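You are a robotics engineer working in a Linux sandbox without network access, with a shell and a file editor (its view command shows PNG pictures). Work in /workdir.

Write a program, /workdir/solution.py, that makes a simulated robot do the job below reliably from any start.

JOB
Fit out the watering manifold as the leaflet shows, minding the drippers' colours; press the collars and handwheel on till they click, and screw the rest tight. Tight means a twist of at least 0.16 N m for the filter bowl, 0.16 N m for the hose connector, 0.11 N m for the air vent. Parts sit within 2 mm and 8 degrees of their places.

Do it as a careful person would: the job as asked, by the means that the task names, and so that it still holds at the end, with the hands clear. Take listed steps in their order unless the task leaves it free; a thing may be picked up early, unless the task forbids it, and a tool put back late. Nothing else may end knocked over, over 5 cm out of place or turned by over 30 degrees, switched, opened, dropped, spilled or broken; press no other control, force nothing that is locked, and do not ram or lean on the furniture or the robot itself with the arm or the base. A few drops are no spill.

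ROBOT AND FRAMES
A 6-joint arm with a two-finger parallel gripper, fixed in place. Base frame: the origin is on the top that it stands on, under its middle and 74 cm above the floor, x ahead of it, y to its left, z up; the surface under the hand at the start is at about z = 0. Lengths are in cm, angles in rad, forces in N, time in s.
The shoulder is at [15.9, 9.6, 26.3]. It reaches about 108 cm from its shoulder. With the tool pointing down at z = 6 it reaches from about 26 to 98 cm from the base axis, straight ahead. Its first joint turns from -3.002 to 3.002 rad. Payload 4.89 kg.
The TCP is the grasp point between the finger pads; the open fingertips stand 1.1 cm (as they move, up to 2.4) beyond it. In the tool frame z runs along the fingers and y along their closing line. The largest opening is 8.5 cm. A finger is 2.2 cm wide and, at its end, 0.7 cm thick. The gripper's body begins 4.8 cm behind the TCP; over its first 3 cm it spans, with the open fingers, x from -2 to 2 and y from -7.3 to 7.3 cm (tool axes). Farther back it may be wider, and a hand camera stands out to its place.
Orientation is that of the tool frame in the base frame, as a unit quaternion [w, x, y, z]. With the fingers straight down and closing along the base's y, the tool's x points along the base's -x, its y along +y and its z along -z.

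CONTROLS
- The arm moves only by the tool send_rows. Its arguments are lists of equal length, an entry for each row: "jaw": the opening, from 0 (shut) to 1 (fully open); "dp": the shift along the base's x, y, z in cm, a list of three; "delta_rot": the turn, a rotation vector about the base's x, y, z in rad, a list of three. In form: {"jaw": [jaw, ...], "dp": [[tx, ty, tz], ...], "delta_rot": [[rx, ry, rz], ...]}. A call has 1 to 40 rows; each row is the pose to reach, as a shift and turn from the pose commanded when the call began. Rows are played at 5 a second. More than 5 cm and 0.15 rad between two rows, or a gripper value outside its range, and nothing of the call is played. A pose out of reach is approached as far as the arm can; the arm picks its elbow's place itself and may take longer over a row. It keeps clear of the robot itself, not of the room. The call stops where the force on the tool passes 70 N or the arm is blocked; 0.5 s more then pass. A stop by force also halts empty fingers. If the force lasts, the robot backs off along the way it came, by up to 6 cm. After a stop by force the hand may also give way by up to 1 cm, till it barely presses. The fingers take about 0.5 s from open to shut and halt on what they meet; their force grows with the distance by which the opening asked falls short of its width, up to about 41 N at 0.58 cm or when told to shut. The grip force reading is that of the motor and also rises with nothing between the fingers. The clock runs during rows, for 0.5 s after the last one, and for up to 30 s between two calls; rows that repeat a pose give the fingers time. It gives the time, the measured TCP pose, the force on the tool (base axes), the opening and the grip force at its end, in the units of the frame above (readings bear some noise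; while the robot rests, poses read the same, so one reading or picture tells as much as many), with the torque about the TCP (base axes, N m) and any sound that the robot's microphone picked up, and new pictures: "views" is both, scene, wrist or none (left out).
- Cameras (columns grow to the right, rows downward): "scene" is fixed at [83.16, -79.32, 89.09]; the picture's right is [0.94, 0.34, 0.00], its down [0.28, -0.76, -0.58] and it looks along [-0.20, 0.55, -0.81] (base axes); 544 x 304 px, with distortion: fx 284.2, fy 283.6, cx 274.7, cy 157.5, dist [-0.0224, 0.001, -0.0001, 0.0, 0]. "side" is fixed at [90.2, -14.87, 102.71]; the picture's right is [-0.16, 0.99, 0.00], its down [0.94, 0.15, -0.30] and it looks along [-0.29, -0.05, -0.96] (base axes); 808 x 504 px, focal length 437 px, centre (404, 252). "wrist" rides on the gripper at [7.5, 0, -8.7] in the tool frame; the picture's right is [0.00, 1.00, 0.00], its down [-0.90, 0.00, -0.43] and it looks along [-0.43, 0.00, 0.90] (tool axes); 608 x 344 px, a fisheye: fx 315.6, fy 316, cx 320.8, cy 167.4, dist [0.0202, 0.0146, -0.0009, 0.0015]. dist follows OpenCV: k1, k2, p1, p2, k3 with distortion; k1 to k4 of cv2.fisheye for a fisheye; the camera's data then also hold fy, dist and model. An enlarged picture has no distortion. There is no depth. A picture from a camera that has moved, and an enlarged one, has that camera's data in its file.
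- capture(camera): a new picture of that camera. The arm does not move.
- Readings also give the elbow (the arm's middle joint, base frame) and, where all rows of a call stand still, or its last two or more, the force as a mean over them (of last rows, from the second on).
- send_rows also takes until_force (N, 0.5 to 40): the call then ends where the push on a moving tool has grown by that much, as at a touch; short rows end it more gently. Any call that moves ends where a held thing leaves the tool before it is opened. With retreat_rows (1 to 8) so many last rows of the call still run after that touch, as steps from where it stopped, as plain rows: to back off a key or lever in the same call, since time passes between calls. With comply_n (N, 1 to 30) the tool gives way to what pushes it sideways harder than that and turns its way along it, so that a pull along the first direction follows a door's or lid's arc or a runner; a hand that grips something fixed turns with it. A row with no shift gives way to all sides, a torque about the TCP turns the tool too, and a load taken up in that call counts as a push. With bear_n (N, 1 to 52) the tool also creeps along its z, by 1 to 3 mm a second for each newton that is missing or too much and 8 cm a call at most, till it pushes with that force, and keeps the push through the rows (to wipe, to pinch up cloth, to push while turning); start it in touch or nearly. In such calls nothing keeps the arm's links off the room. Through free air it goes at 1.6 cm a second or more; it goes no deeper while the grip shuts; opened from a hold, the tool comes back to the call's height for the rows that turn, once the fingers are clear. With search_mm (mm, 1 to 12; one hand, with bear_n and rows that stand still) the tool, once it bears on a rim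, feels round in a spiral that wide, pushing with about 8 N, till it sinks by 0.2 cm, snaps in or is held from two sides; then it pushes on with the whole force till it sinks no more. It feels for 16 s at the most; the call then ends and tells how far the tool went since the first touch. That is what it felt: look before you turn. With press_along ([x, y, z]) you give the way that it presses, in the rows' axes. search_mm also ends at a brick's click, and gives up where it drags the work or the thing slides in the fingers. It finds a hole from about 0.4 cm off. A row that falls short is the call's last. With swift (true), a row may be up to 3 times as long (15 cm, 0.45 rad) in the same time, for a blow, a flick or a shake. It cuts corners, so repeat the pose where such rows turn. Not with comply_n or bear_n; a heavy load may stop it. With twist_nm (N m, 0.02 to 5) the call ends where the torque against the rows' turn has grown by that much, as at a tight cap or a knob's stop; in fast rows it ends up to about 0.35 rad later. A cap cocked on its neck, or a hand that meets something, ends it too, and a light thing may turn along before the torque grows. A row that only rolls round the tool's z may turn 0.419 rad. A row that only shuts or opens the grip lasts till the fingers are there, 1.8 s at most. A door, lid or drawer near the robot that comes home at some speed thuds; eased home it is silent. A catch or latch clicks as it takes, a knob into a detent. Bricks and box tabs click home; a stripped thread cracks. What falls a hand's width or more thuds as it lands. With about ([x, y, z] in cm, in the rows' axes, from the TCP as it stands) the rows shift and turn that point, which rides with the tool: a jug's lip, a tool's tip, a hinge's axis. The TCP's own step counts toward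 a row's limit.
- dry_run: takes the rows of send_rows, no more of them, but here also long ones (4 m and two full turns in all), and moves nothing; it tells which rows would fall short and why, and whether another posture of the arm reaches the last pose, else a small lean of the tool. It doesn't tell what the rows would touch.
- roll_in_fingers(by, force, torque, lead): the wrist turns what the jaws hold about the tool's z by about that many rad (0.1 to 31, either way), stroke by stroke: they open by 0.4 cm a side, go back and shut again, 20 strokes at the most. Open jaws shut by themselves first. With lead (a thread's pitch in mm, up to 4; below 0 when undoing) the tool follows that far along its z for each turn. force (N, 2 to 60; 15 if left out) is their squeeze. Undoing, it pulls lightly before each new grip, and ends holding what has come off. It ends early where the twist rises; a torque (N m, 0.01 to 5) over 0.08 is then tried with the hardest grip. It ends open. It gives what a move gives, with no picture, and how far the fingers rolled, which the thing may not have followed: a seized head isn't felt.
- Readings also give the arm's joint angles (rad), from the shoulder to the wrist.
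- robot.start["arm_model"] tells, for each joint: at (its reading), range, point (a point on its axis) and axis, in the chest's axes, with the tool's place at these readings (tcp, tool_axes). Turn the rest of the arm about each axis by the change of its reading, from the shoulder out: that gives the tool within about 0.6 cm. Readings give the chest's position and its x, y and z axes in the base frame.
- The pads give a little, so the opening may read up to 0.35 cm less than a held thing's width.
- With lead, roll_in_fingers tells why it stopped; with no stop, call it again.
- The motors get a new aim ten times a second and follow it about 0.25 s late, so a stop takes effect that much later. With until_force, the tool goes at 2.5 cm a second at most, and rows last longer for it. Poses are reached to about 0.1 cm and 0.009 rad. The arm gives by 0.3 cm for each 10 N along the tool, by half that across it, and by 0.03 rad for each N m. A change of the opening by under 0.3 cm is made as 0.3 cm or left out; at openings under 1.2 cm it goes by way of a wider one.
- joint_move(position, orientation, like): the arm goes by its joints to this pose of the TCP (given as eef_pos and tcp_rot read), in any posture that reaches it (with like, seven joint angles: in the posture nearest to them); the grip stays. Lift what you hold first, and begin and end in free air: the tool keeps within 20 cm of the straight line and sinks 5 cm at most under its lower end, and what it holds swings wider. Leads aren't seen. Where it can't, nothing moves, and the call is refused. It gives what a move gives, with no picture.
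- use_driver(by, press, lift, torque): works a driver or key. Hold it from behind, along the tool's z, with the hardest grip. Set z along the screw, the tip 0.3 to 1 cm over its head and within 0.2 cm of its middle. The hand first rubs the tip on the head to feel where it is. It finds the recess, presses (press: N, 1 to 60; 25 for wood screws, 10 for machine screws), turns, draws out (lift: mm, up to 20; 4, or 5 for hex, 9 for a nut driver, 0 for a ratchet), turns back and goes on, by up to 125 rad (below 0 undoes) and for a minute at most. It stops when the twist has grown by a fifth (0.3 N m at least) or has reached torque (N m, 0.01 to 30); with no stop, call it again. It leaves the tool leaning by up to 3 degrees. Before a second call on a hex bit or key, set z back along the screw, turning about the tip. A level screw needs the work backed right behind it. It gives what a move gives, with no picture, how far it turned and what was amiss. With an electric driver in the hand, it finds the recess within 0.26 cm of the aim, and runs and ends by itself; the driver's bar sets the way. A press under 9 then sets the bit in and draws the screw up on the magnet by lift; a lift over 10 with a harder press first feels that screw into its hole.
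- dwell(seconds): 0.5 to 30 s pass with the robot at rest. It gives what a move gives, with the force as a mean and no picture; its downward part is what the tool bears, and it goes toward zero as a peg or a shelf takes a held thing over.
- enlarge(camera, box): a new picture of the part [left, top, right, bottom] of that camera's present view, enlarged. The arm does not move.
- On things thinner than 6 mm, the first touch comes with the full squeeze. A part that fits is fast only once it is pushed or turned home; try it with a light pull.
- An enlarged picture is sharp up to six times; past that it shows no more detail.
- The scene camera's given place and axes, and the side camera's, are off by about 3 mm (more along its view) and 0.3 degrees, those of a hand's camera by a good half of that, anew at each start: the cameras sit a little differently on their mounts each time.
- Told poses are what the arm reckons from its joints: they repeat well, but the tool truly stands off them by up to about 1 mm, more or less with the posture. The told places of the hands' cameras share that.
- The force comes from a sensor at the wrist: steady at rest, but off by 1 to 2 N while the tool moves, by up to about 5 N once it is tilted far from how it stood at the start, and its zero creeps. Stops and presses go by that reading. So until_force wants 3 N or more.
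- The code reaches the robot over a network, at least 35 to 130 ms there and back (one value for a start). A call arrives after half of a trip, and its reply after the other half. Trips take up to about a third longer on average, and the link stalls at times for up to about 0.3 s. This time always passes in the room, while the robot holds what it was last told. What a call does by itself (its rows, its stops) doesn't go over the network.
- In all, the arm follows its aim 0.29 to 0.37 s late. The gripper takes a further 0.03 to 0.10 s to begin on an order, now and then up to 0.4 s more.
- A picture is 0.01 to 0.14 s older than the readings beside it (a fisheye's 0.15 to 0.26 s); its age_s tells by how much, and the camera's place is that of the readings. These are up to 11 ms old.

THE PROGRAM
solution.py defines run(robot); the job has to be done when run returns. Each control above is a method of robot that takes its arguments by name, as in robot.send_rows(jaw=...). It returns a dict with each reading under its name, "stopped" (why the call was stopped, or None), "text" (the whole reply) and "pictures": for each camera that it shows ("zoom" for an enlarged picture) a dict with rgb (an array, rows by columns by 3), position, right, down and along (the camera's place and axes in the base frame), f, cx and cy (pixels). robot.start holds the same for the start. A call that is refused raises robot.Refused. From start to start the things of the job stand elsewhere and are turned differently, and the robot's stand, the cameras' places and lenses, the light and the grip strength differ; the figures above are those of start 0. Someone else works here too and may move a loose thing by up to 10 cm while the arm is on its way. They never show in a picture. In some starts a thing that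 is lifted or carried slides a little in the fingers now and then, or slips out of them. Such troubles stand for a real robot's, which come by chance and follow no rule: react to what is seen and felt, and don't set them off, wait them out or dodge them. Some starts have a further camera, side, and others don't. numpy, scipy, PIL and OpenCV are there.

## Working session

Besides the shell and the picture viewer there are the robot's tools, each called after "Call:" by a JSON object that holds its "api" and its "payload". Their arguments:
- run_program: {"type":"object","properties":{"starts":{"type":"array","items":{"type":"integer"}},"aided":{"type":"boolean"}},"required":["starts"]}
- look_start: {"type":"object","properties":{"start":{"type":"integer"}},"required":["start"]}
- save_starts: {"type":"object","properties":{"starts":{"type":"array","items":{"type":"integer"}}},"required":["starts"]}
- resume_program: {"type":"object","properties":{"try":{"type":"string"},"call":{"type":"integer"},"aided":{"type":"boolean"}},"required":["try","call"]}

Start 0 reads:
time_s: 0.0
eef_pos: [41.61, -17.23, 30.78]
tcp_rot: [0.0, -0.001, 1.0, 0.0]
wrist_force: [0.0, 0.0, 0.0]
moment: [0.0, 0.0, 0.0]
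finger_gap: 8.51
gripper_force: 0.1
joint angles: [-0.796, -0.234, 0.0, 2.135, 1.901, 1.571, -0.798]
elbow: [-0.4, 7.5, 67.6]
chest position: [0.01, 0.0, 26.3]
chest axes: [[1.0, 0.0004, 0.0], [-0.0004, 1.0, 0.0], [0.0, 0.0, 1.0]]
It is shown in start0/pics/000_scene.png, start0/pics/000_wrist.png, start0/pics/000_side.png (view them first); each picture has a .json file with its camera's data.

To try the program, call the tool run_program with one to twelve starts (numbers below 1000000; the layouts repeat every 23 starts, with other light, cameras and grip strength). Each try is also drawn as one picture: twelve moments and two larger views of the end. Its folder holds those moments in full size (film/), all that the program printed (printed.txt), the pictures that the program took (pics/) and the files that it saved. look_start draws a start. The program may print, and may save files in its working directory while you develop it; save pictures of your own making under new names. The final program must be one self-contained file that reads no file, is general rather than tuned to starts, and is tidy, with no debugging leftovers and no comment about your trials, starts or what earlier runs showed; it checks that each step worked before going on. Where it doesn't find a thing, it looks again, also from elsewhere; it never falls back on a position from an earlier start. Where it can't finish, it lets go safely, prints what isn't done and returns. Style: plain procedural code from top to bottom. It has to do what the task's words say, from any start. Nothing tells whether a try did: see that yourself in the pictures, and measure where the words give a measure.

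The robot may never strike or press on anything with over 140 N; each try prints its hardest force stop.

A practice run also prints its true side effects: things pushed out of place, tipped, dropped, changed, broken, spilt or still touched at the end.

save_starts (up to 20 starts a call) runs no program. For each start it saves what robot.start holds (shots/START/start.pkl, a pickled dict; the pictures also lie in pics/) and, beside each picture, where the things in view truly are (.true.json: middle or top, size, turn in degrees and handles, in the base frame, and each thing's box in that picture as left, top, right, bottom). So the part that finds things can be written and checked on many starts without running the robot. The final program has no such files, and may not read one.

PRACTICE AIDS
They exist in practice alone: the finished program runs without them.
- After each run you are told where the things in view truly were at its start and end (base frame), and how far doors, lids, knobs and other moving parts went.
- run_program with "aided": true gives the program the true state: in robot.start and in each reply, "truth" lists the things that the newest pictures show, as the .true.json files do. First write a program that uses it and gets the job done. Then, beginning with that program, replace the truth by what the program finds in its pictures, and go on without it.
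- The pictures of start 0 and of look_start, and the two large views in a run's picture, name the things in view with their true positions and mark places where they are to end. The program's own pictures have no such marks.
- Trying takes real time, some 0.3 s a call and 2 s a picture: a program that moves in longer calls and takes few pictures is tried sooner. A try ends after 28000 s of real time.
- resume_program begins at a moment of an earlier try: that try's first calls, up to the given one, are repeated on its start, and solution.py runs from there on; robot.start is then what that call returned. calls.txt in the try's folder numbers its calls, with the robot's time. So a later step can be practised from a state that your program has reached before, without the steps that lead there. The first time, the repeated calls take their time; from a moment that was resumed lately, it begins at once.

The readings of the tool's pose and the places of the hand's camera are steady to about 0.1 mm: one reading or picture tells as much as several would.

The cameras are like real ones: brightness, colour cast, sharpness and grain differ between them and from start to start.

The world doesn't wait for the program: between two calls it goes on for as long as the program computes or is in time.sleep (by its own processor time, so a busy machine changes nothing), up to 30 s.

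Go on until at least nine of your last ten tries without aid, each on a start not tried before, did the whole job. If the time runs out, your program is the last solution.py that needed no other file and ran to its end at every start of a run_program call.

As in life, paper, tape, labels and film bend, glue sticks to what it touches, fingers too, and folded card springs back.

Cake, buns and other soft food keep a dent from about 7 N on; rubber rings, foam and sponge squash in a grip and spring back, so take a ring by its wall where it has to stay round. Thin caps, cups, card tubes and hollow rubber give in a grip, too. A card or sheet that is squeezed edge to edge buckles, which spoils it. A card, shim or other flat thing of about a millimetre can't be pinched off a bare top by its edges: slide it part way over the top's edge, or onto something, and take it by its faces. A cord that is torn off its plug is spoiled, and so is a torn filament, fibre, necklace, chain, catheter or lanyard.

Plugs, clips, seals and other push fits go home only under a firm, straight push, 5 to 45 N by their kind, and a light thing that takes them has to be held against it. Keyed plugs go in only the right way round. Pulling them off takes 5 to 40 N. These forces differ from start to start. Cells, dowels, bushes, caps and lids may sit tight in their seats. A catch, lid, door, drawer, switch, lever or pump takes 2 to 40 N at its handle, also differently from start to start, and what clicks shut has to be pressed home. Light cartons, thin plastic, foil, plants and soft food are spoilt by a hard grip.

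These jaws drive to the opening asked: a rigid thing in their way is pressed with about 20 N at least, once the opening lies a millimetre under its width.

```bash
cd /workdir; ls -laR . | head -50; for f in start0/pics/*.json; do echo $f; cat $f; echo; done; nproc; free -g; python3 -c "import cv2,scipy,numpy;print(cv2.__version__,scipy.__version__,numpy.__version__)"; pip list 2>/dev/null
```

```text
.:
total 16
drwxr-xr-x  4 agent agent 4096 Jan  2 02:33 .
drwxr-xr-x 22 root  root  4096 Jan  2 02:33 ..
drwxr-xr-x  2 agent agent 4096 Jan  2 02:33 pics
drwxr-xr-x  3 agent agent 4096 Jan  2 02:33 start0

./pics:
total 8
drwxr-xr-x 2 agent agent 4096 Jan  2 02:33 .
drwxr-xr-x 4 agent agent 4096 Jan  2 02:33 ..

./start0:
total 12
drwxr-xr-x 3 agent agent 4096 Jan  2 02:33 .
drwxr-xr-x 4 agent agent 4096 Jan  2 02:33 ..
drwxr-xr-x 2 agent agent 4096 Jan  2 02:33 pics

./start0/pics:
total 1480
drwxr-xr-x 2 agent agent   4096 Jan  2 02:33 .
drwxr-xr-x 3 agent agent   4096 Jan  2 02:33 ..
-rw-r--r-- 1 agent agent    270 Jan  1  1970 000_scene.json
-rw-r--r-- 1 agent agent 321211 Jan  1  1970 000_scene.png
-rw-r--r-- 1 agent agent    194 Jan  1  1970 000_side.json
-rw-r--r-- 1 agent agent 797802 Jan  1  1970 000_side.png
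-rw-r--r-- 1 agent agent    270 Jan  1  1970 000_wrist.json
-rw-r--r-- 1 agent agent 371606 Jan  1  1970 000_wrist.png
start0/pics/000_scene.json
{"position": [83.16, -79.32, 89.09], "right": [0.9406, 0.3396, 0.0], "down": [0.2756, -0.7632, -0.5845], "along": [-0.1985, 0.5497, -0.8114], "f": 284.2, "cx": 274.7, "cy": 157.5, "fy": 283.6, "dist": [-0.0224, 0.001, -0.0001, 0.0, 0], "model": "radial", "age_s": 0.087}
start0/pics/000_side.json
{"position": [90.2, -14.87, 102.71], "right": [-0.156, 0.9878, 0.0], "down": [0.9435, 0.149, -0.2961], "along": [-0.2924, -0.0462, -0.9552], "f": 437.2, "cx": 404.0, "cy": 252.0, "age_s": 0.111}
start0/pics/000_wrist.json
{"position": [34.14, -17.15, 39.55], "right": [-0.0015, 1.0, -0.0005], "down": [0.9023, 0.0016, 0.4311], "along": [0.4311, 0.0003, -0.9023], "f": 315.6, "cx": 320.8, "cy": 167.4, "fy": 316.0, "dist": [0.0202, 0.0146, -0.0009, 0.0015], "model": "fisheye", "age_s": 0.225}
2
               total        used        free      shared  buff/cache   available
Mem:               3           0           3           0           0           3
Swap:              0           0           0
4.12.0 1.16.1 2.3.5
```

View /workdir/start0/pics/000_scene.png

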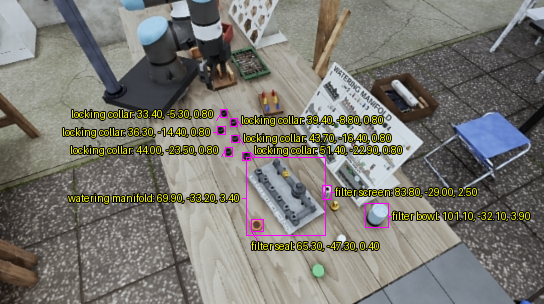

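View /workdir/start0/pics/000_wrist.png

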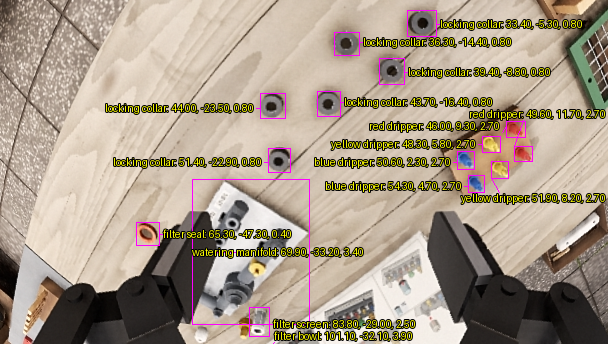

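View /workdir/start0/pics/000_side.png

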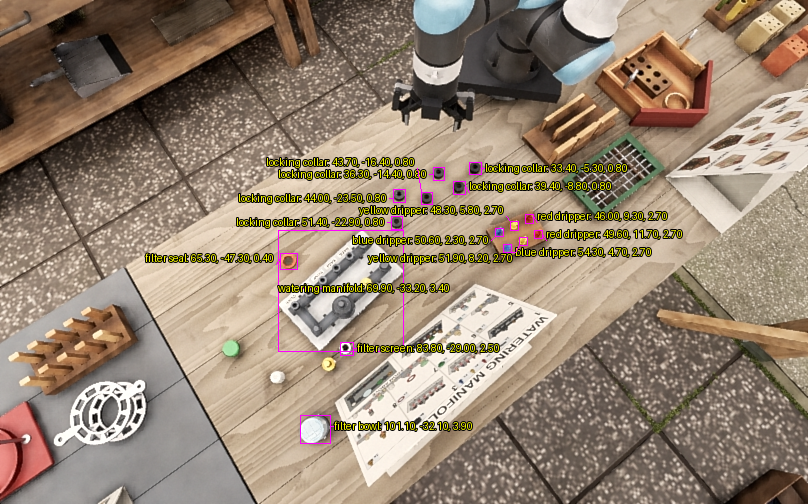

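Call:
{"api": "save_starts", "payload": {"starts": [0,1,2,3,4,5,6,7,8,9,10,11]}}

```text
shots/0: start.pkl, pics/000_scene.true.json, pics/000_wrist.true.json, pics/000_side.true.json
shots/1: start.pkl, pics/000_scene.true.json, pics/000_wrist.true.json, pics/000_side.true.json
shots/2: start.pkl, pics/000_scene.true.json, pics/000_wrist.true.json, pics/000_side.true.json
shots/3: start.pkl, pics/000_scene.true.json, pics/000_wrist.true.json, pics/000_side.true.json
shots/4: start.pkl, pics/000_scene.true.json, pics/000_wrist.true.json, pics/000_side.true.json
shots/5: start.pkl, pics/000_scene.true.json, pics/000_wrist.true.json, pics/000_side.true.json
shots/6: start.pkl, pics/000_scene.true.json, pics/000_wrist.true.json, pics/000_side.true.json
shots/7: start.pkl, pics/000_scene.true.json, pics/000_wrist.true.json, pics/000_side.true.json
shots/8: start.pkl, pics/000_scene.true.json, pics/000_wrist.true.json, pics/000_side.true.json
shots/9: start.pkl, pics/000_scene.true.json, pics/000_wrist.true.json, pics/000_side.true.json
shots/10: start.pkl, pics/000_scene.true.json, pics/000_wrist.true.json, pics/000_side.true.json
shots/11: start.pkl, pics/000_scene.true.json, pics/000_wrist.true.json, pics/000_side.true.json
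```

Call:
{"api": "look_start", "payload": {"start": 1}}

```text
time_s: 0.0
eef_pos: [24.17, 54.69, 26.76]
tcp_rot: [0.0, 0.0, 1.0, 0.0]
wrist_force: [0.0, 0.0, 0.0]
moment: [0.0, 0.0, 0.0]
finger_gap: 8.53
gripper_force: 0.0
joint angles: [1.016, 0.25, 0.0, 1.758, 2.007, 1.571, 1.016]
elbow: [10.91, 9.28, 67.5]
chest position: [-0.01, 0.0, 26.3]
chest axes: [[1.0, 0.0, 0.0], [0.0, 1.0, 0.0], [0.0, 0.0, 1.0]]
pictures: runs/002_start1/pics/000_scene.png, runs/002_start1/pics/000_wrist.png, runs/002_start1/pics/000_side.png
```

```bash
cd /workdir; ls shots/0 shots/0/pics; cat shots/0/pics/000_side.true.json; echo; cat shots/0/pics/000_wrist.true.json; python3 -c "
import pickle
d=pickle.load(open('shots/0/start.pkl','rb'))
for k,v in d.items():
    if k=='pictures':
        for c,p in v.items(): print(c,{a:(b if a!='rgb' else b.shape) for a,b in p.items()})
    else: print(k,repr(v))
"
```

```text
shots/0:
pics
start.pkl

shots/0/pics:
000_scene.json
000_scene.png
000_scene.true.json
000_side.json
000_side.png
000_side.true.json
000_wrist.json
000_wrist.png
000_wrist.true.json
{"time_s": 0.0, "things": [{"name": "watering manifold", "centre": [69.9, -33.2, 3.4], "size": [27.0, 14.8, 6.8], "yaw": -37.0, "tilt": 0, "foot_top_z": [0.0, 6.8], "box": [278, 230, 403, 351]}, {"name": "blue dripper", "centre": [50.6, 2.3, 2.7], "size": [1.7, 1.7, 4.2], "yaw": -56.0, "tilt": 0, "foot_top_z": [0.6, 4.8], "box": [495, 228, 503, 236]}, {"name": "yellow dripper", "centre": [48.3, 5.8, 2.7], "size": [1.7, 1.7, 4.2], "yaw": -56.0, "tilt": 0, "foot_top_z": [0.6, 4.8], "box": [510, 221, 518, 230]}, {"name": "red dripper", "centre": [46.0, 9.3, 2.7], "size": [1.7, 1.7, 4.2], "yaw": -56.0, "tilt": 0, "foot_top_z": [0.6, 4.8], "box": [525, 214, 533, 223]}, {"name": "red dripper", "centre":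 [49.6, 11.7, 2.7], "size": [1.7, 1.7, 4.2], "yaw": -56.0, "tilt": 0, "foot_top_z": [0.6, 4.8], "box": [534, 230, 542, 238]}, {"name": "blue dripper", "centre": [54.3, 4.7, 2.7], "size": [1.7, 1.7, 4.2], "yaw": -56.0, "tilt": 0, "foot_top_z": [0.6, 4.8], "box": [503, 244, 511, 252]}, {"name": "yellow dripper", "centre": [51.9, 8.2, 2.7], "size": [1.7, 1.7, 4.2], "yaw": -56.0, "tilt": 0, "foot_top_z": [0.6, 4.8], "box": [519, 237, 527, 245]}, {"name": "filter seal", "centre": [65.3, -47.3, 0.4], "size": [3.8, 3.6, 0.8], "yaw": -32.0, "tilt": 0, "foot_top_z": [0.0, 0.8], "box": [280, 253, 297, 269]}, {"name": "filter screen", "centre": [83.8, -29.0, 2.5], "size": [2.4, 2.3, 5.0], "yaw": -28.0, "tilt": 0, "foot_top_z": [0.0, 5.0], "box": [340, 342, 353, 355]}, {"name": "locking collar", "centre": [33.4, -5.3, 0.8], "size": [2.8, 2.7, 1.6], "yaw": -51.0, "tilt": 0, "foot_top_z": [0.0, 1.6], "box": [469, 162, 481, 174]}, {"name": "locking collar", "centre": [36.3, -14.4, 0.8], "size": [2.8, 2.7, 1.6], "yaw": -66.0, "tilt": 0, "foot_top_z": [0.0, 1.6], "box": [433, 167, 444, 180]}, {"name": "locking collar", "centre": [51.4, -22.9, 0.8], "size": [2.8, 2.7, 1.6], "yaw": -52.0, "tilt": 0, "foot_top_z": [0.0, 1.6], "box": [391, 216, 402, 229]}, {"name": "locking collar", "centre": [39.4, -8.8, 0.8], "size": [2.8, 2.7, 1.6], "yaw": -36.0, "tilt": 0, "foot_top_z": [0.0, 1.6], "box": [453, 181, 465, 194]}, {"name": "locking collar", "centre": [44.0, -23.5, 0.8], "size": [2.8, 2.7, 1.6], "yaw": -66.0, "tilt": 0, "foot_top_z": [0.0, 1.6], "box": [393, 189, 405, 202]}, {"name": "locking collar", "centre": [43.7, -16.4, 0.8], "size": [2.8, 2.7, 1.6], "yaw": -43.0, "tilt": 0, "foot_top_z": [0.0, 1.6], "box": [421, 192, 432, 204]}, {"name": "filter bowl", "centre": [101.1, -32.1, 3.9], "size":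 [5.2, 5.2, 7.8], "yaw": -60.0, "tilt": 0, "foot_top_z": [0.0, 7.8], "box": [300, 415, 330, 443]}]}
{"time_s": 0.0, "things": [{"name": "watering manifold", "centre": [69.9, -33.2, 3.4], "size": [27.0, 14.8, 6.8], "yaw": -37.0, "tilt": 0, "foot_top_z": [0.0, 6.8], "box": [192, 179, 309, 324]}, {"name": "blue dripper", "centre": [50.6, 2.3, 2.7], "size": [1.7, 1.7, 4.2], "yaw": -56.0, "tilt": 0, "foot_top_z": [0.6, 4.8], "box": [457, 151, 474, 169]}, {"name": "yellow dripper", "centre": [48.3, 5.8, 2.7], "size": [1.7, 1.7, 4.2], "yaw": -56.0, "tilt": 0, "foot_top_z": [0.6, 4.8], "box": [482, 136, 500, 152]}, {"name": "red dripper", "centre": [46.0, 9.3, 2.7], "size": [1.7, 1.7, 4.2], "yaw": -56.0, "tilt": 0, "foot_top_z": [0.6, 4.8], "box": [506, 121, 525, 137]}, {"name": "red dripper", "centre": [49.6, 11.7, 2.7], "size": [1.7, 1.7, 4.2], "yaw": -56.0, "tilt": 0, "foot_top_z": [0.6, 4.8], "box": [514, 146, 532, 161]}, {"name": "blue dripper", "centre": [54.3, 4.7, 2.7], "size": [1.7, 1.7, 4.2], "yaw": -56.0, "tilt": 0, "foot_top_z": [0.6, 4.8], "box": [468, 175, 484, 192]}, {"name": "yellow dripper", "centre": [51.9, 8.2, 2.7], "size": [1.7, 1.7, 4.2], "yaw": -56.0, "tilt": 0, "foot_top_z": [0.6, 4.8], "box": [491, 161, 508, 178]}, {"name": "filter seal", "centre": [65.3, -47.3, 0.4], "size": [3.8, 3.6, 0.8], "yaw": -32.0, "tilt": 0, "foot_top_z": [0.0, 0.8], "box": [136, 222, 159, 245]}, {"name": "filter screen", "centre": [83.8, -29.0, 2.5], "size": [2.4, 2.3, 5.0], "yaw": -28.0, "tilt": 0, "foot_top_z": [0.0, 5.0], "box": [249, 307, 269, 336]}, {"name": "locking collar", "centre": [33.4, -5.3, 0.8], "size": [2.8, 2.7, 1.6], "yaw": -51.0, "tilt": 0, "foot_top_z": [0.0, 1.6], "box": [407, 10, 436, 36]}, {"name": "locking collar", "centre": [36.3, -14.4, 0.8], "size": [2.8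, 2.7, 1.6], "yaw": -66.0, "tilt": 0, "foot_top_z": [0.0, 1.6], "box": [334, 32, 359, 55]}, {"name": "locking collar", "centre": [51.4, -22.9, 0.8], "size": [2.8, 2.7, 1.6], "yaw": -52.0, "tilt": 0, "foot_top_z": [0.0, 1.6], "box": [268, 148, 290, 172]}, {"name": "locking collar", "centre": [39.4, -8.8, 0.8], "size": [2.8, 2.7, 1.6], "yaw": -36.0, "tilt": 0, "foot_top_z": [0.0, 1.6], "box": [379, 58, 404, 84]}, {"name": "locking collar", "centre": [44.0, -23.5, 0.8], "size": [2.8, 2.7, 1.6], "yaw": -66.0, "tilt": 0, "foot_top_z": [0.0, 1.6], "box": [260, 93, 285, 118]}, {"name": "locking collar", "centre": [43.7, -16.4, 0.8], "size": [2.8, 2.7, 1.6], "yaw": -43.0, "tilt": 0, "foot_top_z": [0.0, 1.6], "box": [317, 91, 340, 116]}, {"name": "filter bowl", "centre": [101.1, -32.1, 3.9], "size": [5.2, 5.2, 7.8], "yaw": -60.0, "tilt": 0, "foot_top_z": [0.0, 7.8], "box": [243, 348, 270, 370]}]}stopped None
text 'time_s: 0.0\neef_pos: [41.61, -17.23, 30.78]\ntcp_rot: [0.0, -0.001, 1.0, 0.0]\nwrist_force: [0.0, 0.0, 0.0]\nmoment: [0.0, 0.0, 0.0]\nfinger_gap: 8.51\ngripper_force: 0.1\njoint angles: [-0.796, -0.234, 0.0, 2.135, 1.901, 1.571, -0.798]\nelbow: [-0.4, 7.5, 67.6]\nchest position: [0.01, 0.0, 26.3]\nchest axes: [[1.0, 0.0004, 0.0], [-0.0004, 1.0, 0.0], [0.0, 0.0, 1.0]]'
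time_s 0.0
eef_pos [41.61, -17.23, 30.78]
tcp_rot [0.0, -0.001, 1.0, 0.0]
wrist_force [0.0, 0.0, 0.0]
moment [0.0, 0.0, 0.0]
finger_gap 8.51
gripper_force 0.1
joint angles [-0.796, -0.234, 0.0, 2.135, 1.901, 1.571, -0.798]
elbow [-0.4, 7.5, 67.6]
chest position [0.01, 0.0, 26.3]
chest axes [[1.0, 0.0004, 0.0], [-0.0004, 1.0, 0.0], [0.0, 0.0, 1.0]]
scene {'position': array([ 83.16, -79.32,  89.09]), 'right': array([0.9406, 0.3396, 0.    ]), 'down': array([ 0.2756, -0.7632, -0.5845]), 'along': array([-0.1985,  0.5497, -0.8114]), 'f': 284.2, 'cx': 274.7, 'cy': 157.5, 'fy': 283.6, 'dist': array([-0.0224,  0.001 , -0.0001,  0.    ,  0.    ]), 'model': 'radial', 'age_s': 0.087, 'rgb': (304, 544, 3)}
wrist {'position': array([ 34.14, -17.15,  39.55]), 'right': array([-1.5e-03,  1.0e+00, -5.0e-04]), 'down': array([0.9023, 0.0016, 0.4311]), 'along': array([ 4.311e-01,  3.000e-04, -9.023e-01]), 'f': 315.6, 'cx': 320.8, 'cy': 167.4, 'fy': 316.0, 'dist': array([ 0.0202,  0.0146, -0.0009,  0.0015]), 'model': 'fisheye', 'age_s': 0.225, 'rgb': (344, 608, 3)}
side {'position': array([ 90.2 , -14.87, 102.71]), 'right': array([-0.156 ,  0.9878,  0.    ]), 'down': array([ 0.9435,  0.149 , -0.2961]), 'along': array([-0.2924, -0.0462, -0.9552]), 'f': 437.2, 'cx': 404.0, 'cy': 252.0, 'age_s': 0.111, 'rgb': (504, 808, 3)}
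arm_model {'at': [-0.79622, -0.23457, 0.0, 2.13419, 1.89997, 1.57149, -0.79762], 'range': [[-2.96706, 2.96706], [-1.65806, 1.95477], [0.0, 0.0], [0.03491, 2.86234], [-1.15192, 4.76475], [-2.96706, 2.96706], [-3.05433, 3.05433]], 'point': [[6.0, 0.0, 0.0], [15.86, 9.65, 0.0], [15.86, 9.65, 0.0], [-0.41, 7.55, 41.34], [25.54, -18.97, 28.68], [34.62, -10.08, 28.68], [41.61, -17.24, 18.68]], 'axis': [[0.0, 0.0, 1.0], [0.7147, 0.6995, 0.0], [0.0, 0.0, 0.0], [0.7147, 0.6995, 0.0], [-0.7147, -0.6995, 0.0], [-0.6995, 0.7147, -0.0004], [-0.0002, -0.0007, -1.0]], 'slides': [False, False, False, False, False, False, False], 'tcp': [41.61, -17.25, 4.48], 'tool_axes': [[-1.0, -0.0015, 0.0002], [-0.0015, 1.0, -0.0007], [-0.0002, -0.0007, -1.0]]}
```

View /workdir/runs/002_start1/pics/000_scene.png

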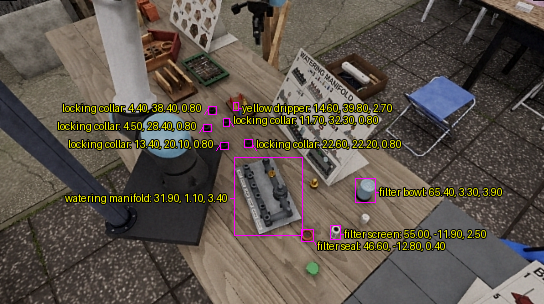

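View /workdir/runs/002_start1/pics/000_side.png

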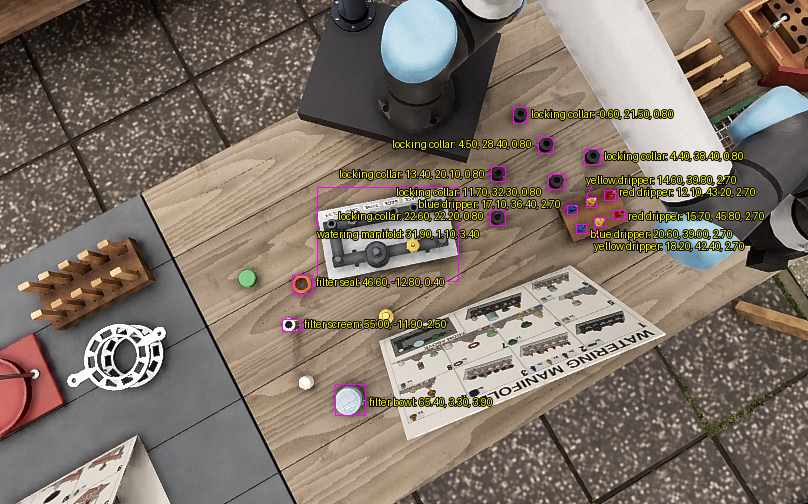

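Call:
{"api": "save_starts", "payload": {"starts": [12,13,14,15,16,17,18,19,20,21,22]}}

```text
shots/12: start.pkl, pics/000_scene.true.json, pics/000_wrist.true.json, pics/000_side.true.json
shots/13: start.pkl, pics/000_scene.true.json, pics/000_wrist.true.json, pics/000_side.true.json
shots/14: start.pkl, pics/000_scene.true.json, pics/000_wrist.true.json, pics/000_side.true.json
shots/15: start.pkl, pics/000_scene.true.json, pics/000_wrist.true.json, pics/000_side.true.json
shots/16: start.pkl, pics/000_scene.true.json, pics/000_wrist.true.json, pics/000_side.true.json
shots/17: start.pkl, pics/000_scene.true.json, pics/000_wrist.true.json, pics/000_side.true.json
shots/18: start.pkl, pics/000_scene.true.json, pics/000_wrist.true.json, pics/000_side.true.json
shots/19: start.pkl, pics/000_scene.true.json, pics/000_wrist.true.json, pics/000_side.true.json
shots/20: start.pkl, pics/000_scene.true.json, pics/000_wrist.true.json, pics/000_side.true.json
shots/21: start.pkl, pics/000_scene.true.json, pics/000_wrist.true.json, pics/000_side.true.json
shots/22: start.pkl, pics/000_scene.true.json, pics/000_wrist.true.json, pics/000_side.true.json
```

```bash
cd /workdir; cat > ov.py <<'E'
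import pickle,json,numpy as np,cv2,glob
ims=[];ims2=[];ims3=[]
for s in range(23):
    d=pickle.load(open(f'shots/{s}/start.pkl','rb'))
    th={}
    for f in glob.glob(f'shots/{s}/pics/*.true.json'):
        for t in json.load(open(f))['things']:
            th[(t['name'],tuple(t['centre']))]=t
    print(s,list(d['pictures']),d['eef_pos'],d['tcp_rot'],d['pictures']['scene']['position'],d['pictures']['scene']['f'],d['pictures']['scene']['rgb'].shape,d['pictures']['wrist']['f'], d['pictures']['wrist']['rgb'].shape)
    for (n,c),t in sorted(th.items()):
        if n not in('locking collar',) and 'dripper' not in n: print('    ',n,c,t['size'],t['yaw'],t['tilt'])
    for L,c in((ims,'scene'),(ims2,'side'),(ims3,'wrist')):
        if c in d['pictures']:
            im=d['pictures'][c]['rgb'][:,:,::-1].copy()
            im=cv2.resize(im,(544,304))
        else: im=np.zeros((304,544,3),np.uint8)
        cv2.putText(im,str(s),(5,25),0,1,(0,255,255),2);L.append(im)
for L,n in((ims,'scene'),(ims2,'side'),(ims3,'wrist')):
    L.append(L[0]*0)
    for k in range(2):
        cv2.imwrite(f'pics/ov_{n}{k}.png',np.vstack([np.hstack(L[k*12+i*3:k*12+i*3+3]) for i in range(4)]))
E
python3 ov.py
```

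```text
0 ['scene', 'wrist', 'side'] [41.61, -17.23, 30.78] [0.0, -0.001, 1.0, 0.0] [ 83.16 -79.32  89.09] 284.2 (304, 544, 3) 315.6 (344, 608, 3)
     filter bowl (101.1, -32.1, 3.9) [5.2, 5.2, 7.8] -60.0 0
     filter screen (83.8, -29.0, 2.5) [2.4, 2.3, 5.0] -28.0 0
     filter seal (65.3, -47.3, 0.4) [3.8, 3.6, 0.8] -32.0 0
     watering manifold (69.9, -33.2, 3.4) [27.0, 14.8, 6.8] -37.0 0
1 ['scene', 'wrist', 'side'] [24.17, 54.69, 26.76] [0.0, 0.0, 1.0, 0.0] [ 40.17 -46.39  89.19] 289.8 (304, 544, 3) 315.6 (344, 608, 3)
     filter bowl (65.4, 3.3, 3.9) [5.2, 5.2, 7.8] -35.0 0
     filter screen (55.0, -11.9, 2.5) [2.4, 2.3, 5.0] -19.0 0
     filter seal (46.6, -12.8, 0.4) [3.8, 3.6, 0.8] -30.0 0
     watering manifold (31.9, 1.1, 3.4) [27.0, 14.8, 6.8] -63.0 0
2 ['scene', 'wrist', 'side'] [26.18, -45.79, 29.91] [0.001, 0.0, 1.0, -0.001] [  78.66 -110.72  111.09] 407.2 (304, 544, 3) 315.6 (344, 608, 3)
     filter bowl (95.7, -41.6, 3.9) [5.2, 5.2, 7.8] -56.0 0
     filter screen (85.0, -26.9, 2.5) [2.4, 2.3, 5.0] -45.0 0
     filter seal (80.6, -48.3, 0.4) [3.8, 3.6, 0.8] -38.0 0
     watering manifold (69.4, -33.3, 3.4) [27.0, 14.8, 6.8] -53.0 0
3 ['scene', 'wrist', 'side'] [33.64, -49.04, 29.12] [0.0, -0.001, 1.0, -0.001] [  77.89 -105.79   68.99] 344.3 (304, 544, 3) 315.6 (344, 608, 3)
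     filter bowl (98.9, -33.1, 3.9) [5.2, 5.2, 7.8] -50.0 0
     filter screen (87.8, -35.5, 2.5) [2.4, 2.3, 5.0] -35.0 0
     filter seal (79.5, -46.4, 0.4) [3.8, 3.6, 0.8] -32.0 0
     watering manifold (69.1, -26.9, 3.4) [27.0, 14.8, 6.8] -26.0 0
4 ['scene', 'wrist', 'side'] [33.0, -31.92, 33.73] [0.0, -0.001, 1.0, -0.001] [  83.63 -102.3    66.55] 363.9 (304, 544, 3) 315.6 (344, 608, 3)
     filter bowl (98.0, -40.8, 3.9) [5.2, 5.2, 7.8] -79.0 0
     filter screen (93.3, -34.7, 2.5) [2.4, 2.3, 5.0] -41.0 0
     filter seal (80.5, -50.9, 0.4) [3.8, 3.6, 0.8] -64.0 0
     watering manifold (70.7, -32.3, 3.4) [27.0, 14.8, 6.8] -39.0 0
5 ['scene', 'wrist', 'side'] [55.19, 1.97, 34.54] [0.001, 0.0, 1.0, 0.0] [161.49 -13.19  92.16] 407.2 (304, 544, 3) 315.6 (344, 608, 3)
     filter bowl (98.9, 46.0, 3.9) [5.2, 5.2, 7.8] 5.0 0
     filter screen (92.8, 40.1, 2.5) [2.4, 2.3, 5.0] 12.0 0
     filter seal (94.2, 28.6, 0.4) [3.8, 3.6, 0.8] 4.0 0
     watering manifold (70.0, 25.3, 3.4) [27.0, 14.8, 6.8] 9.0 0
6 ['scene', 'wrist', 'side'] [44.34, -15.23, 28.82] [0.001, -0.001, 1.0, -0.001] [  73.86 -102.09   73.57] 333.1 (304, 544, 3) 315.6 (344, 608, 3)
     filter bowl (104.1, -32.2, 3.9) [5.2, 5.2, 7.8] -15.0 0
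     filter screen (90.6, -47.3, 2.5) [2.4, 2.3, 5.0] -66.0 0
     filter seal (80.7, -52.5, 0.4) [3.8, 3.6, 0.8] -68.0 0
     watering manifold (68.4, -30.5, 3.4) [27.0, 14.8, 6.8] -17.0 0
7 ['scene', 'wrist', 'side'] [40.67, -14.64, 31.3] [0.0, -0.001, 1.0, -0.001] [  77.52 -107.04  115.66] 402.4 (304, 544, 3) 315.6 (344, 608, 3)
     filter bowl (100.7, -31.2, 3.9) [5.2, 5.2, 7.8] -66.0 0
     filter screen (94.9, -38.9, 2.5) [2.4, 2.3, 5.0] -39.0 0
     filter seal (85.2, -46.7, 0.4) [3.8, 3.6, 0.8] -43.0 0
     watering manifold (67.5, -33.6, 3.4) [27.0, 14.8, 6.8] -51.0 0
8 ['scene', 'wrist', 'side'] [46.56, 43.34, 35.24] [0.0, 0.0, 1.0, 0.0] [ 28.31 -52.05  86.13] 303.4 (304, 544, 3) 315.6 (344, 608, 3)
     filter bowl (62.9, 9.4, 3.9) [5.2, 5.2, 7.8] -57.0 0
     filter screen (59.0, 4.2, 2.5) [2.4, 2.3, 5.0] -36.0 0
     filter seal (45.8, -11.1, 0.4) [3.8, 3.6, 0.8] -21.0 0
     watering manifold (34.0, 8.6, 3.4) [27.0, 14.8, 6.8] -62.0 0
9 ['scene', 'wrist', 'side'] [44.5, -32.92, 25.68] [0.0, -0.002, 1.0, -0.003] [  95.   -110.27  107.98] 407.2 (304, 544, 3) 315.6 (344, 608, 3)
     filter bowl (101.6, -34.7, 3.9) [5.2, 5.2, 7.8] -64.0 0
     filter screen (84.0, -38.5, 2.5) [2.4, 2.3, 5.0] -71.0 0
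     filter seal (75.9, -49.0, 0.4) [3.8, 3.6, 0.8] -67.0 0
     watering manifold (69.2, -27.3, 3.4) [27.0, 14.8, 6.8] -27.0 0
10 ['scene', 'wrist', 'side'] [52.25, -4.14, 33.2] [0.0, -0.001, 1.0, 0.0] [ 74.69 -77.48  99.69] 407.2 (304, 544, 3) 315.6 (344, 608, 3)
     filter bowl (67.8, -3.9, 3.9) [5.2, 5.2, 7.8] -68.0 0
     filter screen (55.1, -2.0, 2.5) [2.4, 2.3, 5.0] -49.0 0
     filter seal (38.2, -18.3, 0.4) [3.8, 3.6, 0.8] -18.0 0
     watering manifold (33.8, 6.6, 3.4) [27.0, 14.8, 6.8] -55.0 0
11 ['scene', 'wrist', 'side'] [36.26, 27.44, 25.17] [0.0, -0.001, 1.0, 0.0] [ 38.26 -38.2   92.13] 401.8 (304, 544, 3) 315.6 (344, 608, 3)
     filter bowl (66.8, 2.6, 3.9) [5.2, 5.2, 7.8] -37.0 0
     filter screen (58.0, 8.7, 2.5) [2.4, 2.3, 5.0] -9.0 0
     filter seal (32.2, -15.3, 0.4) [3.8, 3.6, 0.8] -59.0 0
     watering manifold (39.0, 8.8, 3.4) [27.0, 14.8, 6.8] -41.0 0
12 ['scene', 'wrist', 'side'] [58.45, -15.95, 32.04] [0.0, 0.0, 1.0, 0.0] [87.67 11.32 84.41] 294.5 (304, 544, 3) 315.6 (344, 608, 3)
     filter bowl (63.0, 3.9, 3.9) [5.2, 5.2, 7.8] -60.0 0
     filter screen (59.3, -3.8, 2.5) [2.4, 2.3, 5.0] -73.0 0
     filter seal (36.8, -11.5, 0.4) [3.8, 3.6, 0.8] -69.0 0
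     watering manifold (35.4, 9.2, 3.4) [27.0, 14.8, 6.8] -46.0 0
13 ['scene', 'wrist', 'side'] [47.35, -31.77, 27.73] [0.0, 0.0, 1.0, 0.0] [  68.63 -150.97  125.94] 407.2 (304, 544, 3) 315.6 (344, 608, 3)
     filter bowl (95.8, -42.4, 3.9) [5.2, 5.2, 7.8] -41.0 0
     filter screen (96.4, -31.1, 2.5) [2.4, 2.3, 5.0] -39.0 0
     filter seal (85.5, -47.5, 0.4) [3.8, 3.6, 0.8] -66.0 0
     watering manifold (66.5, -30.5, 3.4) [27.0, 14.8, 6.8] -32.0 0
14 ['scene', 'wrist', 'side'] [58.54, 7.46, 31.36] [0.0, 0.0, 1.0, 0.0] [  82.42 -124.52   97.92] 407.2 (304, 544, 3) 315.6 (344, 608, 3)
     filter bowl (100.6, -35.1, 3.9) [5.2, 5.2, 7.8] -17.0 0
     filter screen (91.8, -27.9, 2.5) [2.4, 2.3, 5.0] -39.0 0
     filter seal (82.4, -52.2, 0.4) [3.8, 3.6, 0.8] -73.0 0
     watering manifold (71.2, -25.7, 3.4) [27.0, 14.8, 6.8] -38.0 0
15 ['scene', 'wrist', 'side'] [50.64, -4.9, 30.5] [-0.001, -0.001, 1.0, 0.0] [60.62 73.95 70.17] 356.2 (304, 544, 3) 315.6 (344, 608, 3)
     filter bowl (37.8, -32.1, 3.9) [5.2, 5.2, 7.8] -118.0 0
     filter screen (40.7, -20.4, 2.5) [2.4, 2.3, 5.0] -92.0 0
     filter seal (18.1, -11.5, 0.4) [3.8, 3.6, 0.8] -61.0 0
     watering manifold (32.2, -2.1, 3.4) [27.0, 14.8, 6.8] -90.0 0
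16 ['scene', 'wrist', 'side'] [60.75, 8.26, 32.95] [0.0, 0.0, 1.0, 0.0] [-5.000e-02 -3.471e+01  8.540e+01] 338.3 (304, 544, 3) 315.6 (344, 608, 3)
     filter bowl (99.8, -44.8, 3.9) [5.2, 5.2, 7.8] -15.0 0
     filter screen (93.2, -40.6, 2.5) [2.4, 2.3, 5.0] -13.0 0
     filter seal (69.0, -46.0, 0.4) [3.8, 3.6, 0.8] -65.0 0
     watering manifold (72.0, -26.3, 3.4) [27.0, 14.8, 6.8] -48.0 0
17 ['scene', 'wrist', 'side'] [64.02, 4.11, 35.59] [0.0, -0.001, 1.0, 0.0] [ 85.32 -95.73  77.08] 307.5 (304, 544, 3) 315.6 (344, 608, 3)
     filter bowl (97.6, -41.1, 3.9) [5.2, 5.2, 7.8] -37.0 0
     filter screen (91.8, -46.8, 2.5) [2.4, 2.3, 5.0] -79.0 0
     filter seal (78.1, -49.1, 0.4) [3.8, 3.6, 0.8] -59.0 0
     watering manifold (69.0, -27.8, 3.4) [27.0, 14.8, 6.8] -69.0 0
18 ['scene', 'wrist', 'side'] [60.09, 11.98, 34.55] [0.0, 0.0, 1.0, 0.0] [ 82.2  -33.82  79.24] 300.3 (304, 544, 3) 315.6 (344, 608, 3)
     filter bowl (63.4, -7.4, 3.9) [5.2, 5.2, 7.8] -84.0 0
     filter screen (55.3, 2.8, 2.5) [2.4, 2.3, 5.0] -58.0 0
     filter seal (35.4, -17.0, 0.4) [3.8, 3.6, 0.8] -44.0 0
     watering manifold (36.8, 5.1, 3.4) [27.0, 14.8, 6.8] -50.0 0
19 ['scene', 'wrist', 'side'] [42.87, 38.52, 33.49] [0.001, 0.001, 1.0, 0.0] [ 45.11 -55.67  70.39] 320.2 (304, 544, 3) 315.6 (344, 608, 3)
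     filter bowl (60.5, -7.6, 3.9) [5.2, 5.2, 7.8] -14.0 0
     filter screen (53.1, 2.2, 2.5) [2.4, 2.3, 5.0] -71.0 0
     filter seal (41.5, -11.2, 0.4) [3.8, 3.6, 0.8] -59.0 0
     watering manifold (32.7, 11.0, 3.4) [27.0, 14.8, 6.8] -61.0 0
20 ['scene', 'wrist', 'side'] [38.81, -19.95, 25.79] [0.0, 0.0, 1.0, 0.0] [ 75.58 -87.4   92.71] 317.2 (304, 544, 3) 315.6 (344, 608, 3)
     filter bowl (99.5, -44.3, 3.9) [5.2, 5.2, 7.8] -12.0 0
     filter screen (95.2, -37.0, 2.5) [2.4, 2.3, 5.0] -44.0 0
     filter seal (68.6, -44.1, 0.4) [3.8, 3.6, 0.8] -80.0 0
     watering manifold (72.7, -28.6, 3.4) [27.0, 14.8, 6.8] -56.0 0
21 ['scene', 'wrist', 'side'] [42.72, 21.78, 26.93] [0.0, 0.001, 1.0, 0.0] [-32.12 104.98  84.3 ] 407.2 (304, 544, 3) 315.6 (344, 608, 3)
     filter bowl (62.8, -1.3, 3.9) [5.2, 5.2, 7.8] -44.0 0
     filter screen (52.3, -5.4, 2.5) [2.4, 2.3, 5.0] -42.0 0
     filter seal (29.7, -9.8, 0.4) [3.8, 3.6, 0.8] -50.0 0
     watering manifold (32.7, 12.3, 3.4) [27.0, 14.8, 6.8] -31.0 0
22 ['scene', 'wrist', 'side'] [51.45, -14.71, 25.45] [0.0, -0.001, 1.0, 0.0] [52.34 67.93 79.77] 400.6 (304, 544, 3) 315.6 (344, 608, 3)
     filter bowl (61.9, -9.8, 3.9) [5.2, 5.2, 7.8] -39.0 0
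     filter screen (54.3, 3.3, 2.5) [2.4, 2.3, 5.0] -63.0 0
     filter seal (31.7, -11.0, 0.4) [3.8, 3.6, 0.8] -79.0 0
     watering manifold (35.5, 9.1, 3.4) [27.0, 14.8, 6.8] -42.0 0
```

View /workdir/pics/ov_scene0.png

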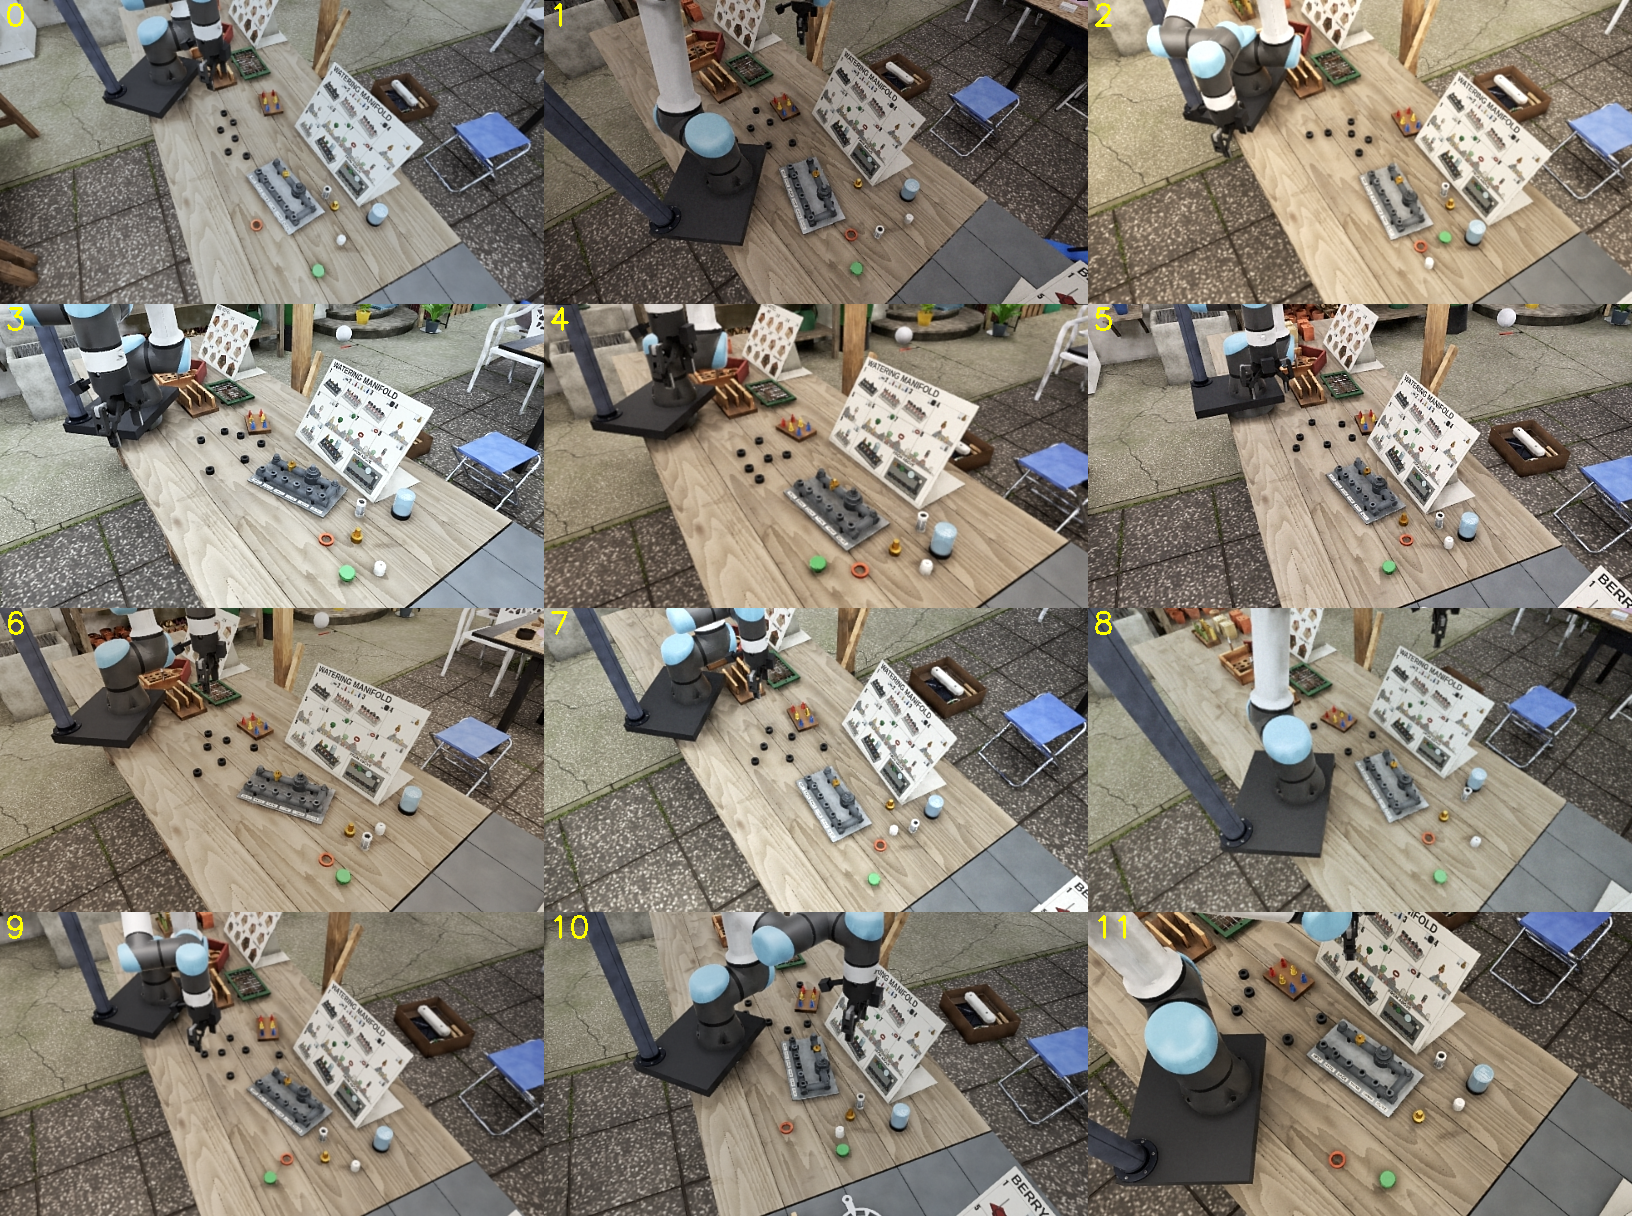

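View /workdir/pics/ov_scene1.png

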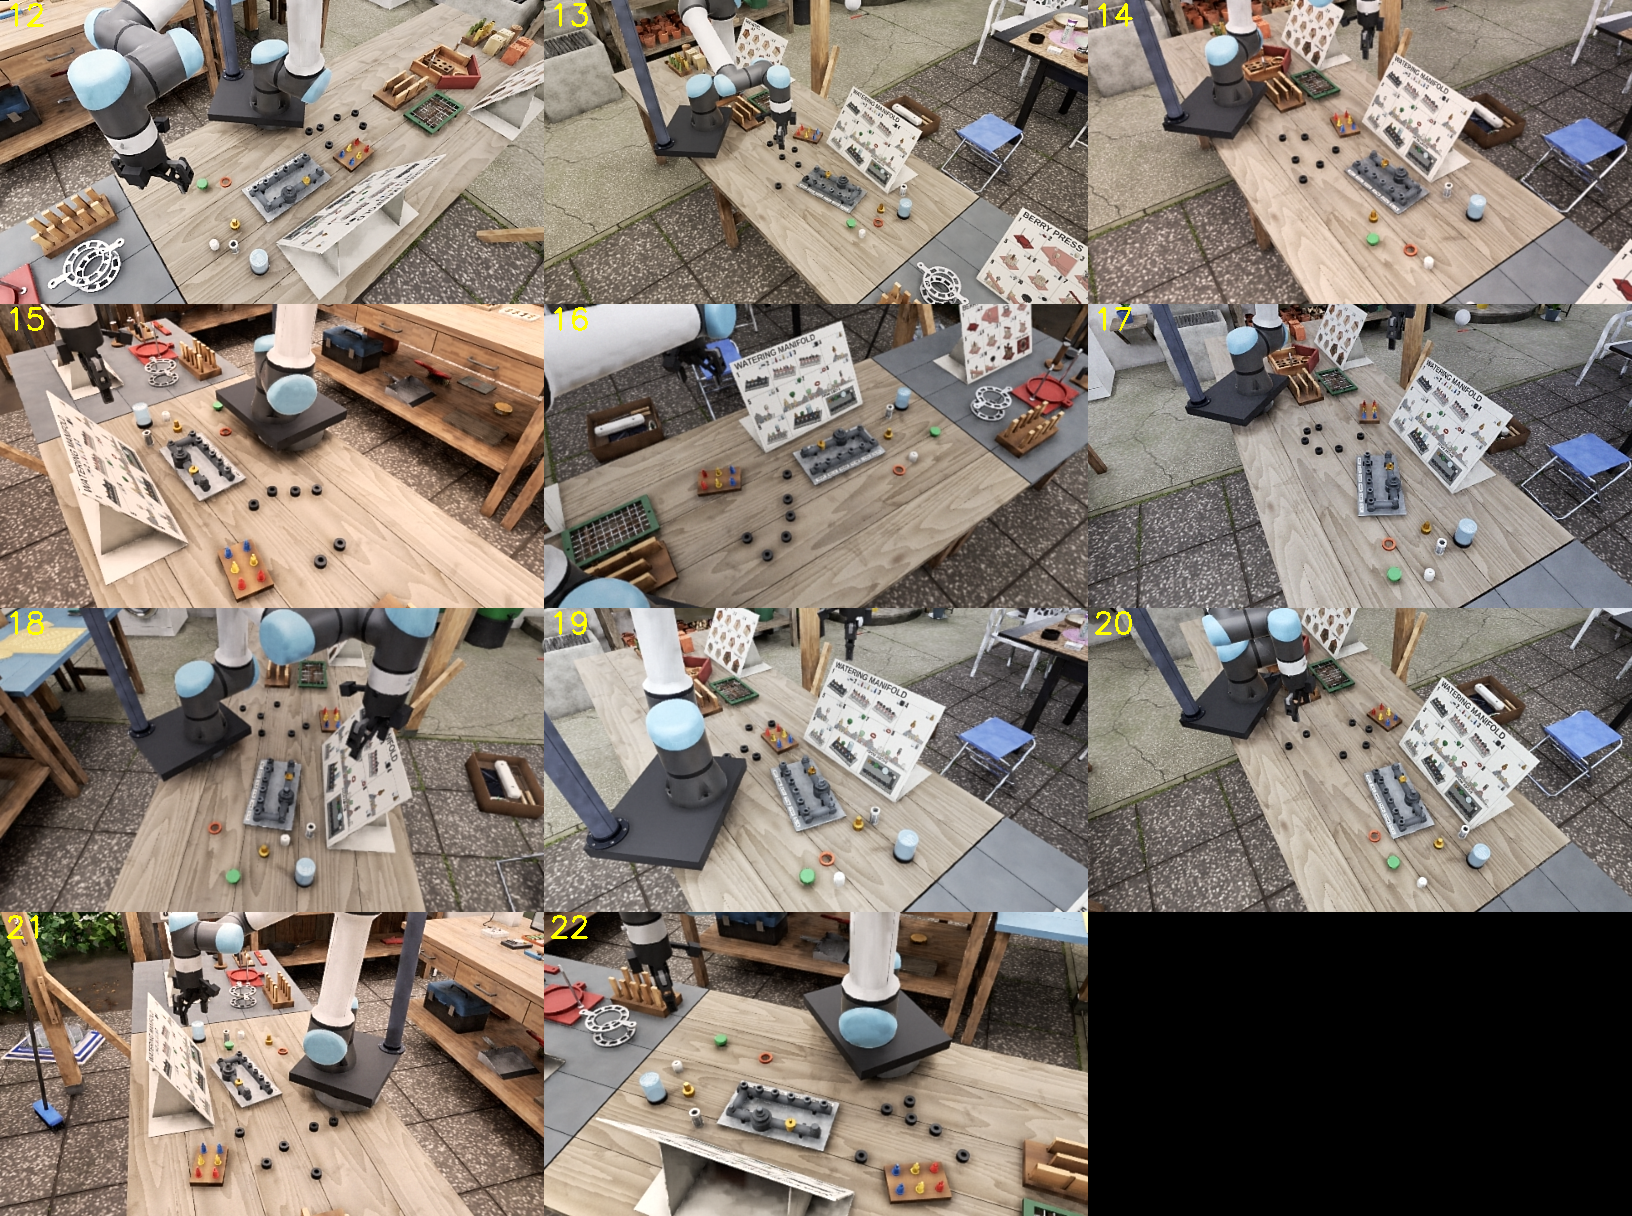

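```bash
cd /workdir; cat > solution.py <<'E'
import numpy as np
def run(robot):
    print(robot.start.keys())
    for t in robot.start.get('truth',[]): print(t)
    r=robot.enlarge(camera='scene',box=[275,40,445,210]); print(r['text']); print({k:(v if k!='rgb' else v.shape) for k,v in r['pictures']['zoom'].items()})
    for b in ([290,45,380,110],[350,70,440,135],[280,90,370,155],[340,115,430,180],[300,140,390,205],[230,160,350,250],[255,195,420,285]):
        r=robot.enlarge(camera='scene',box=b);print({k:(v if k!='rgb' else v.shape) for k,v in r['pictures']['zoom'].items()})
E
```

```text
(no output)
```

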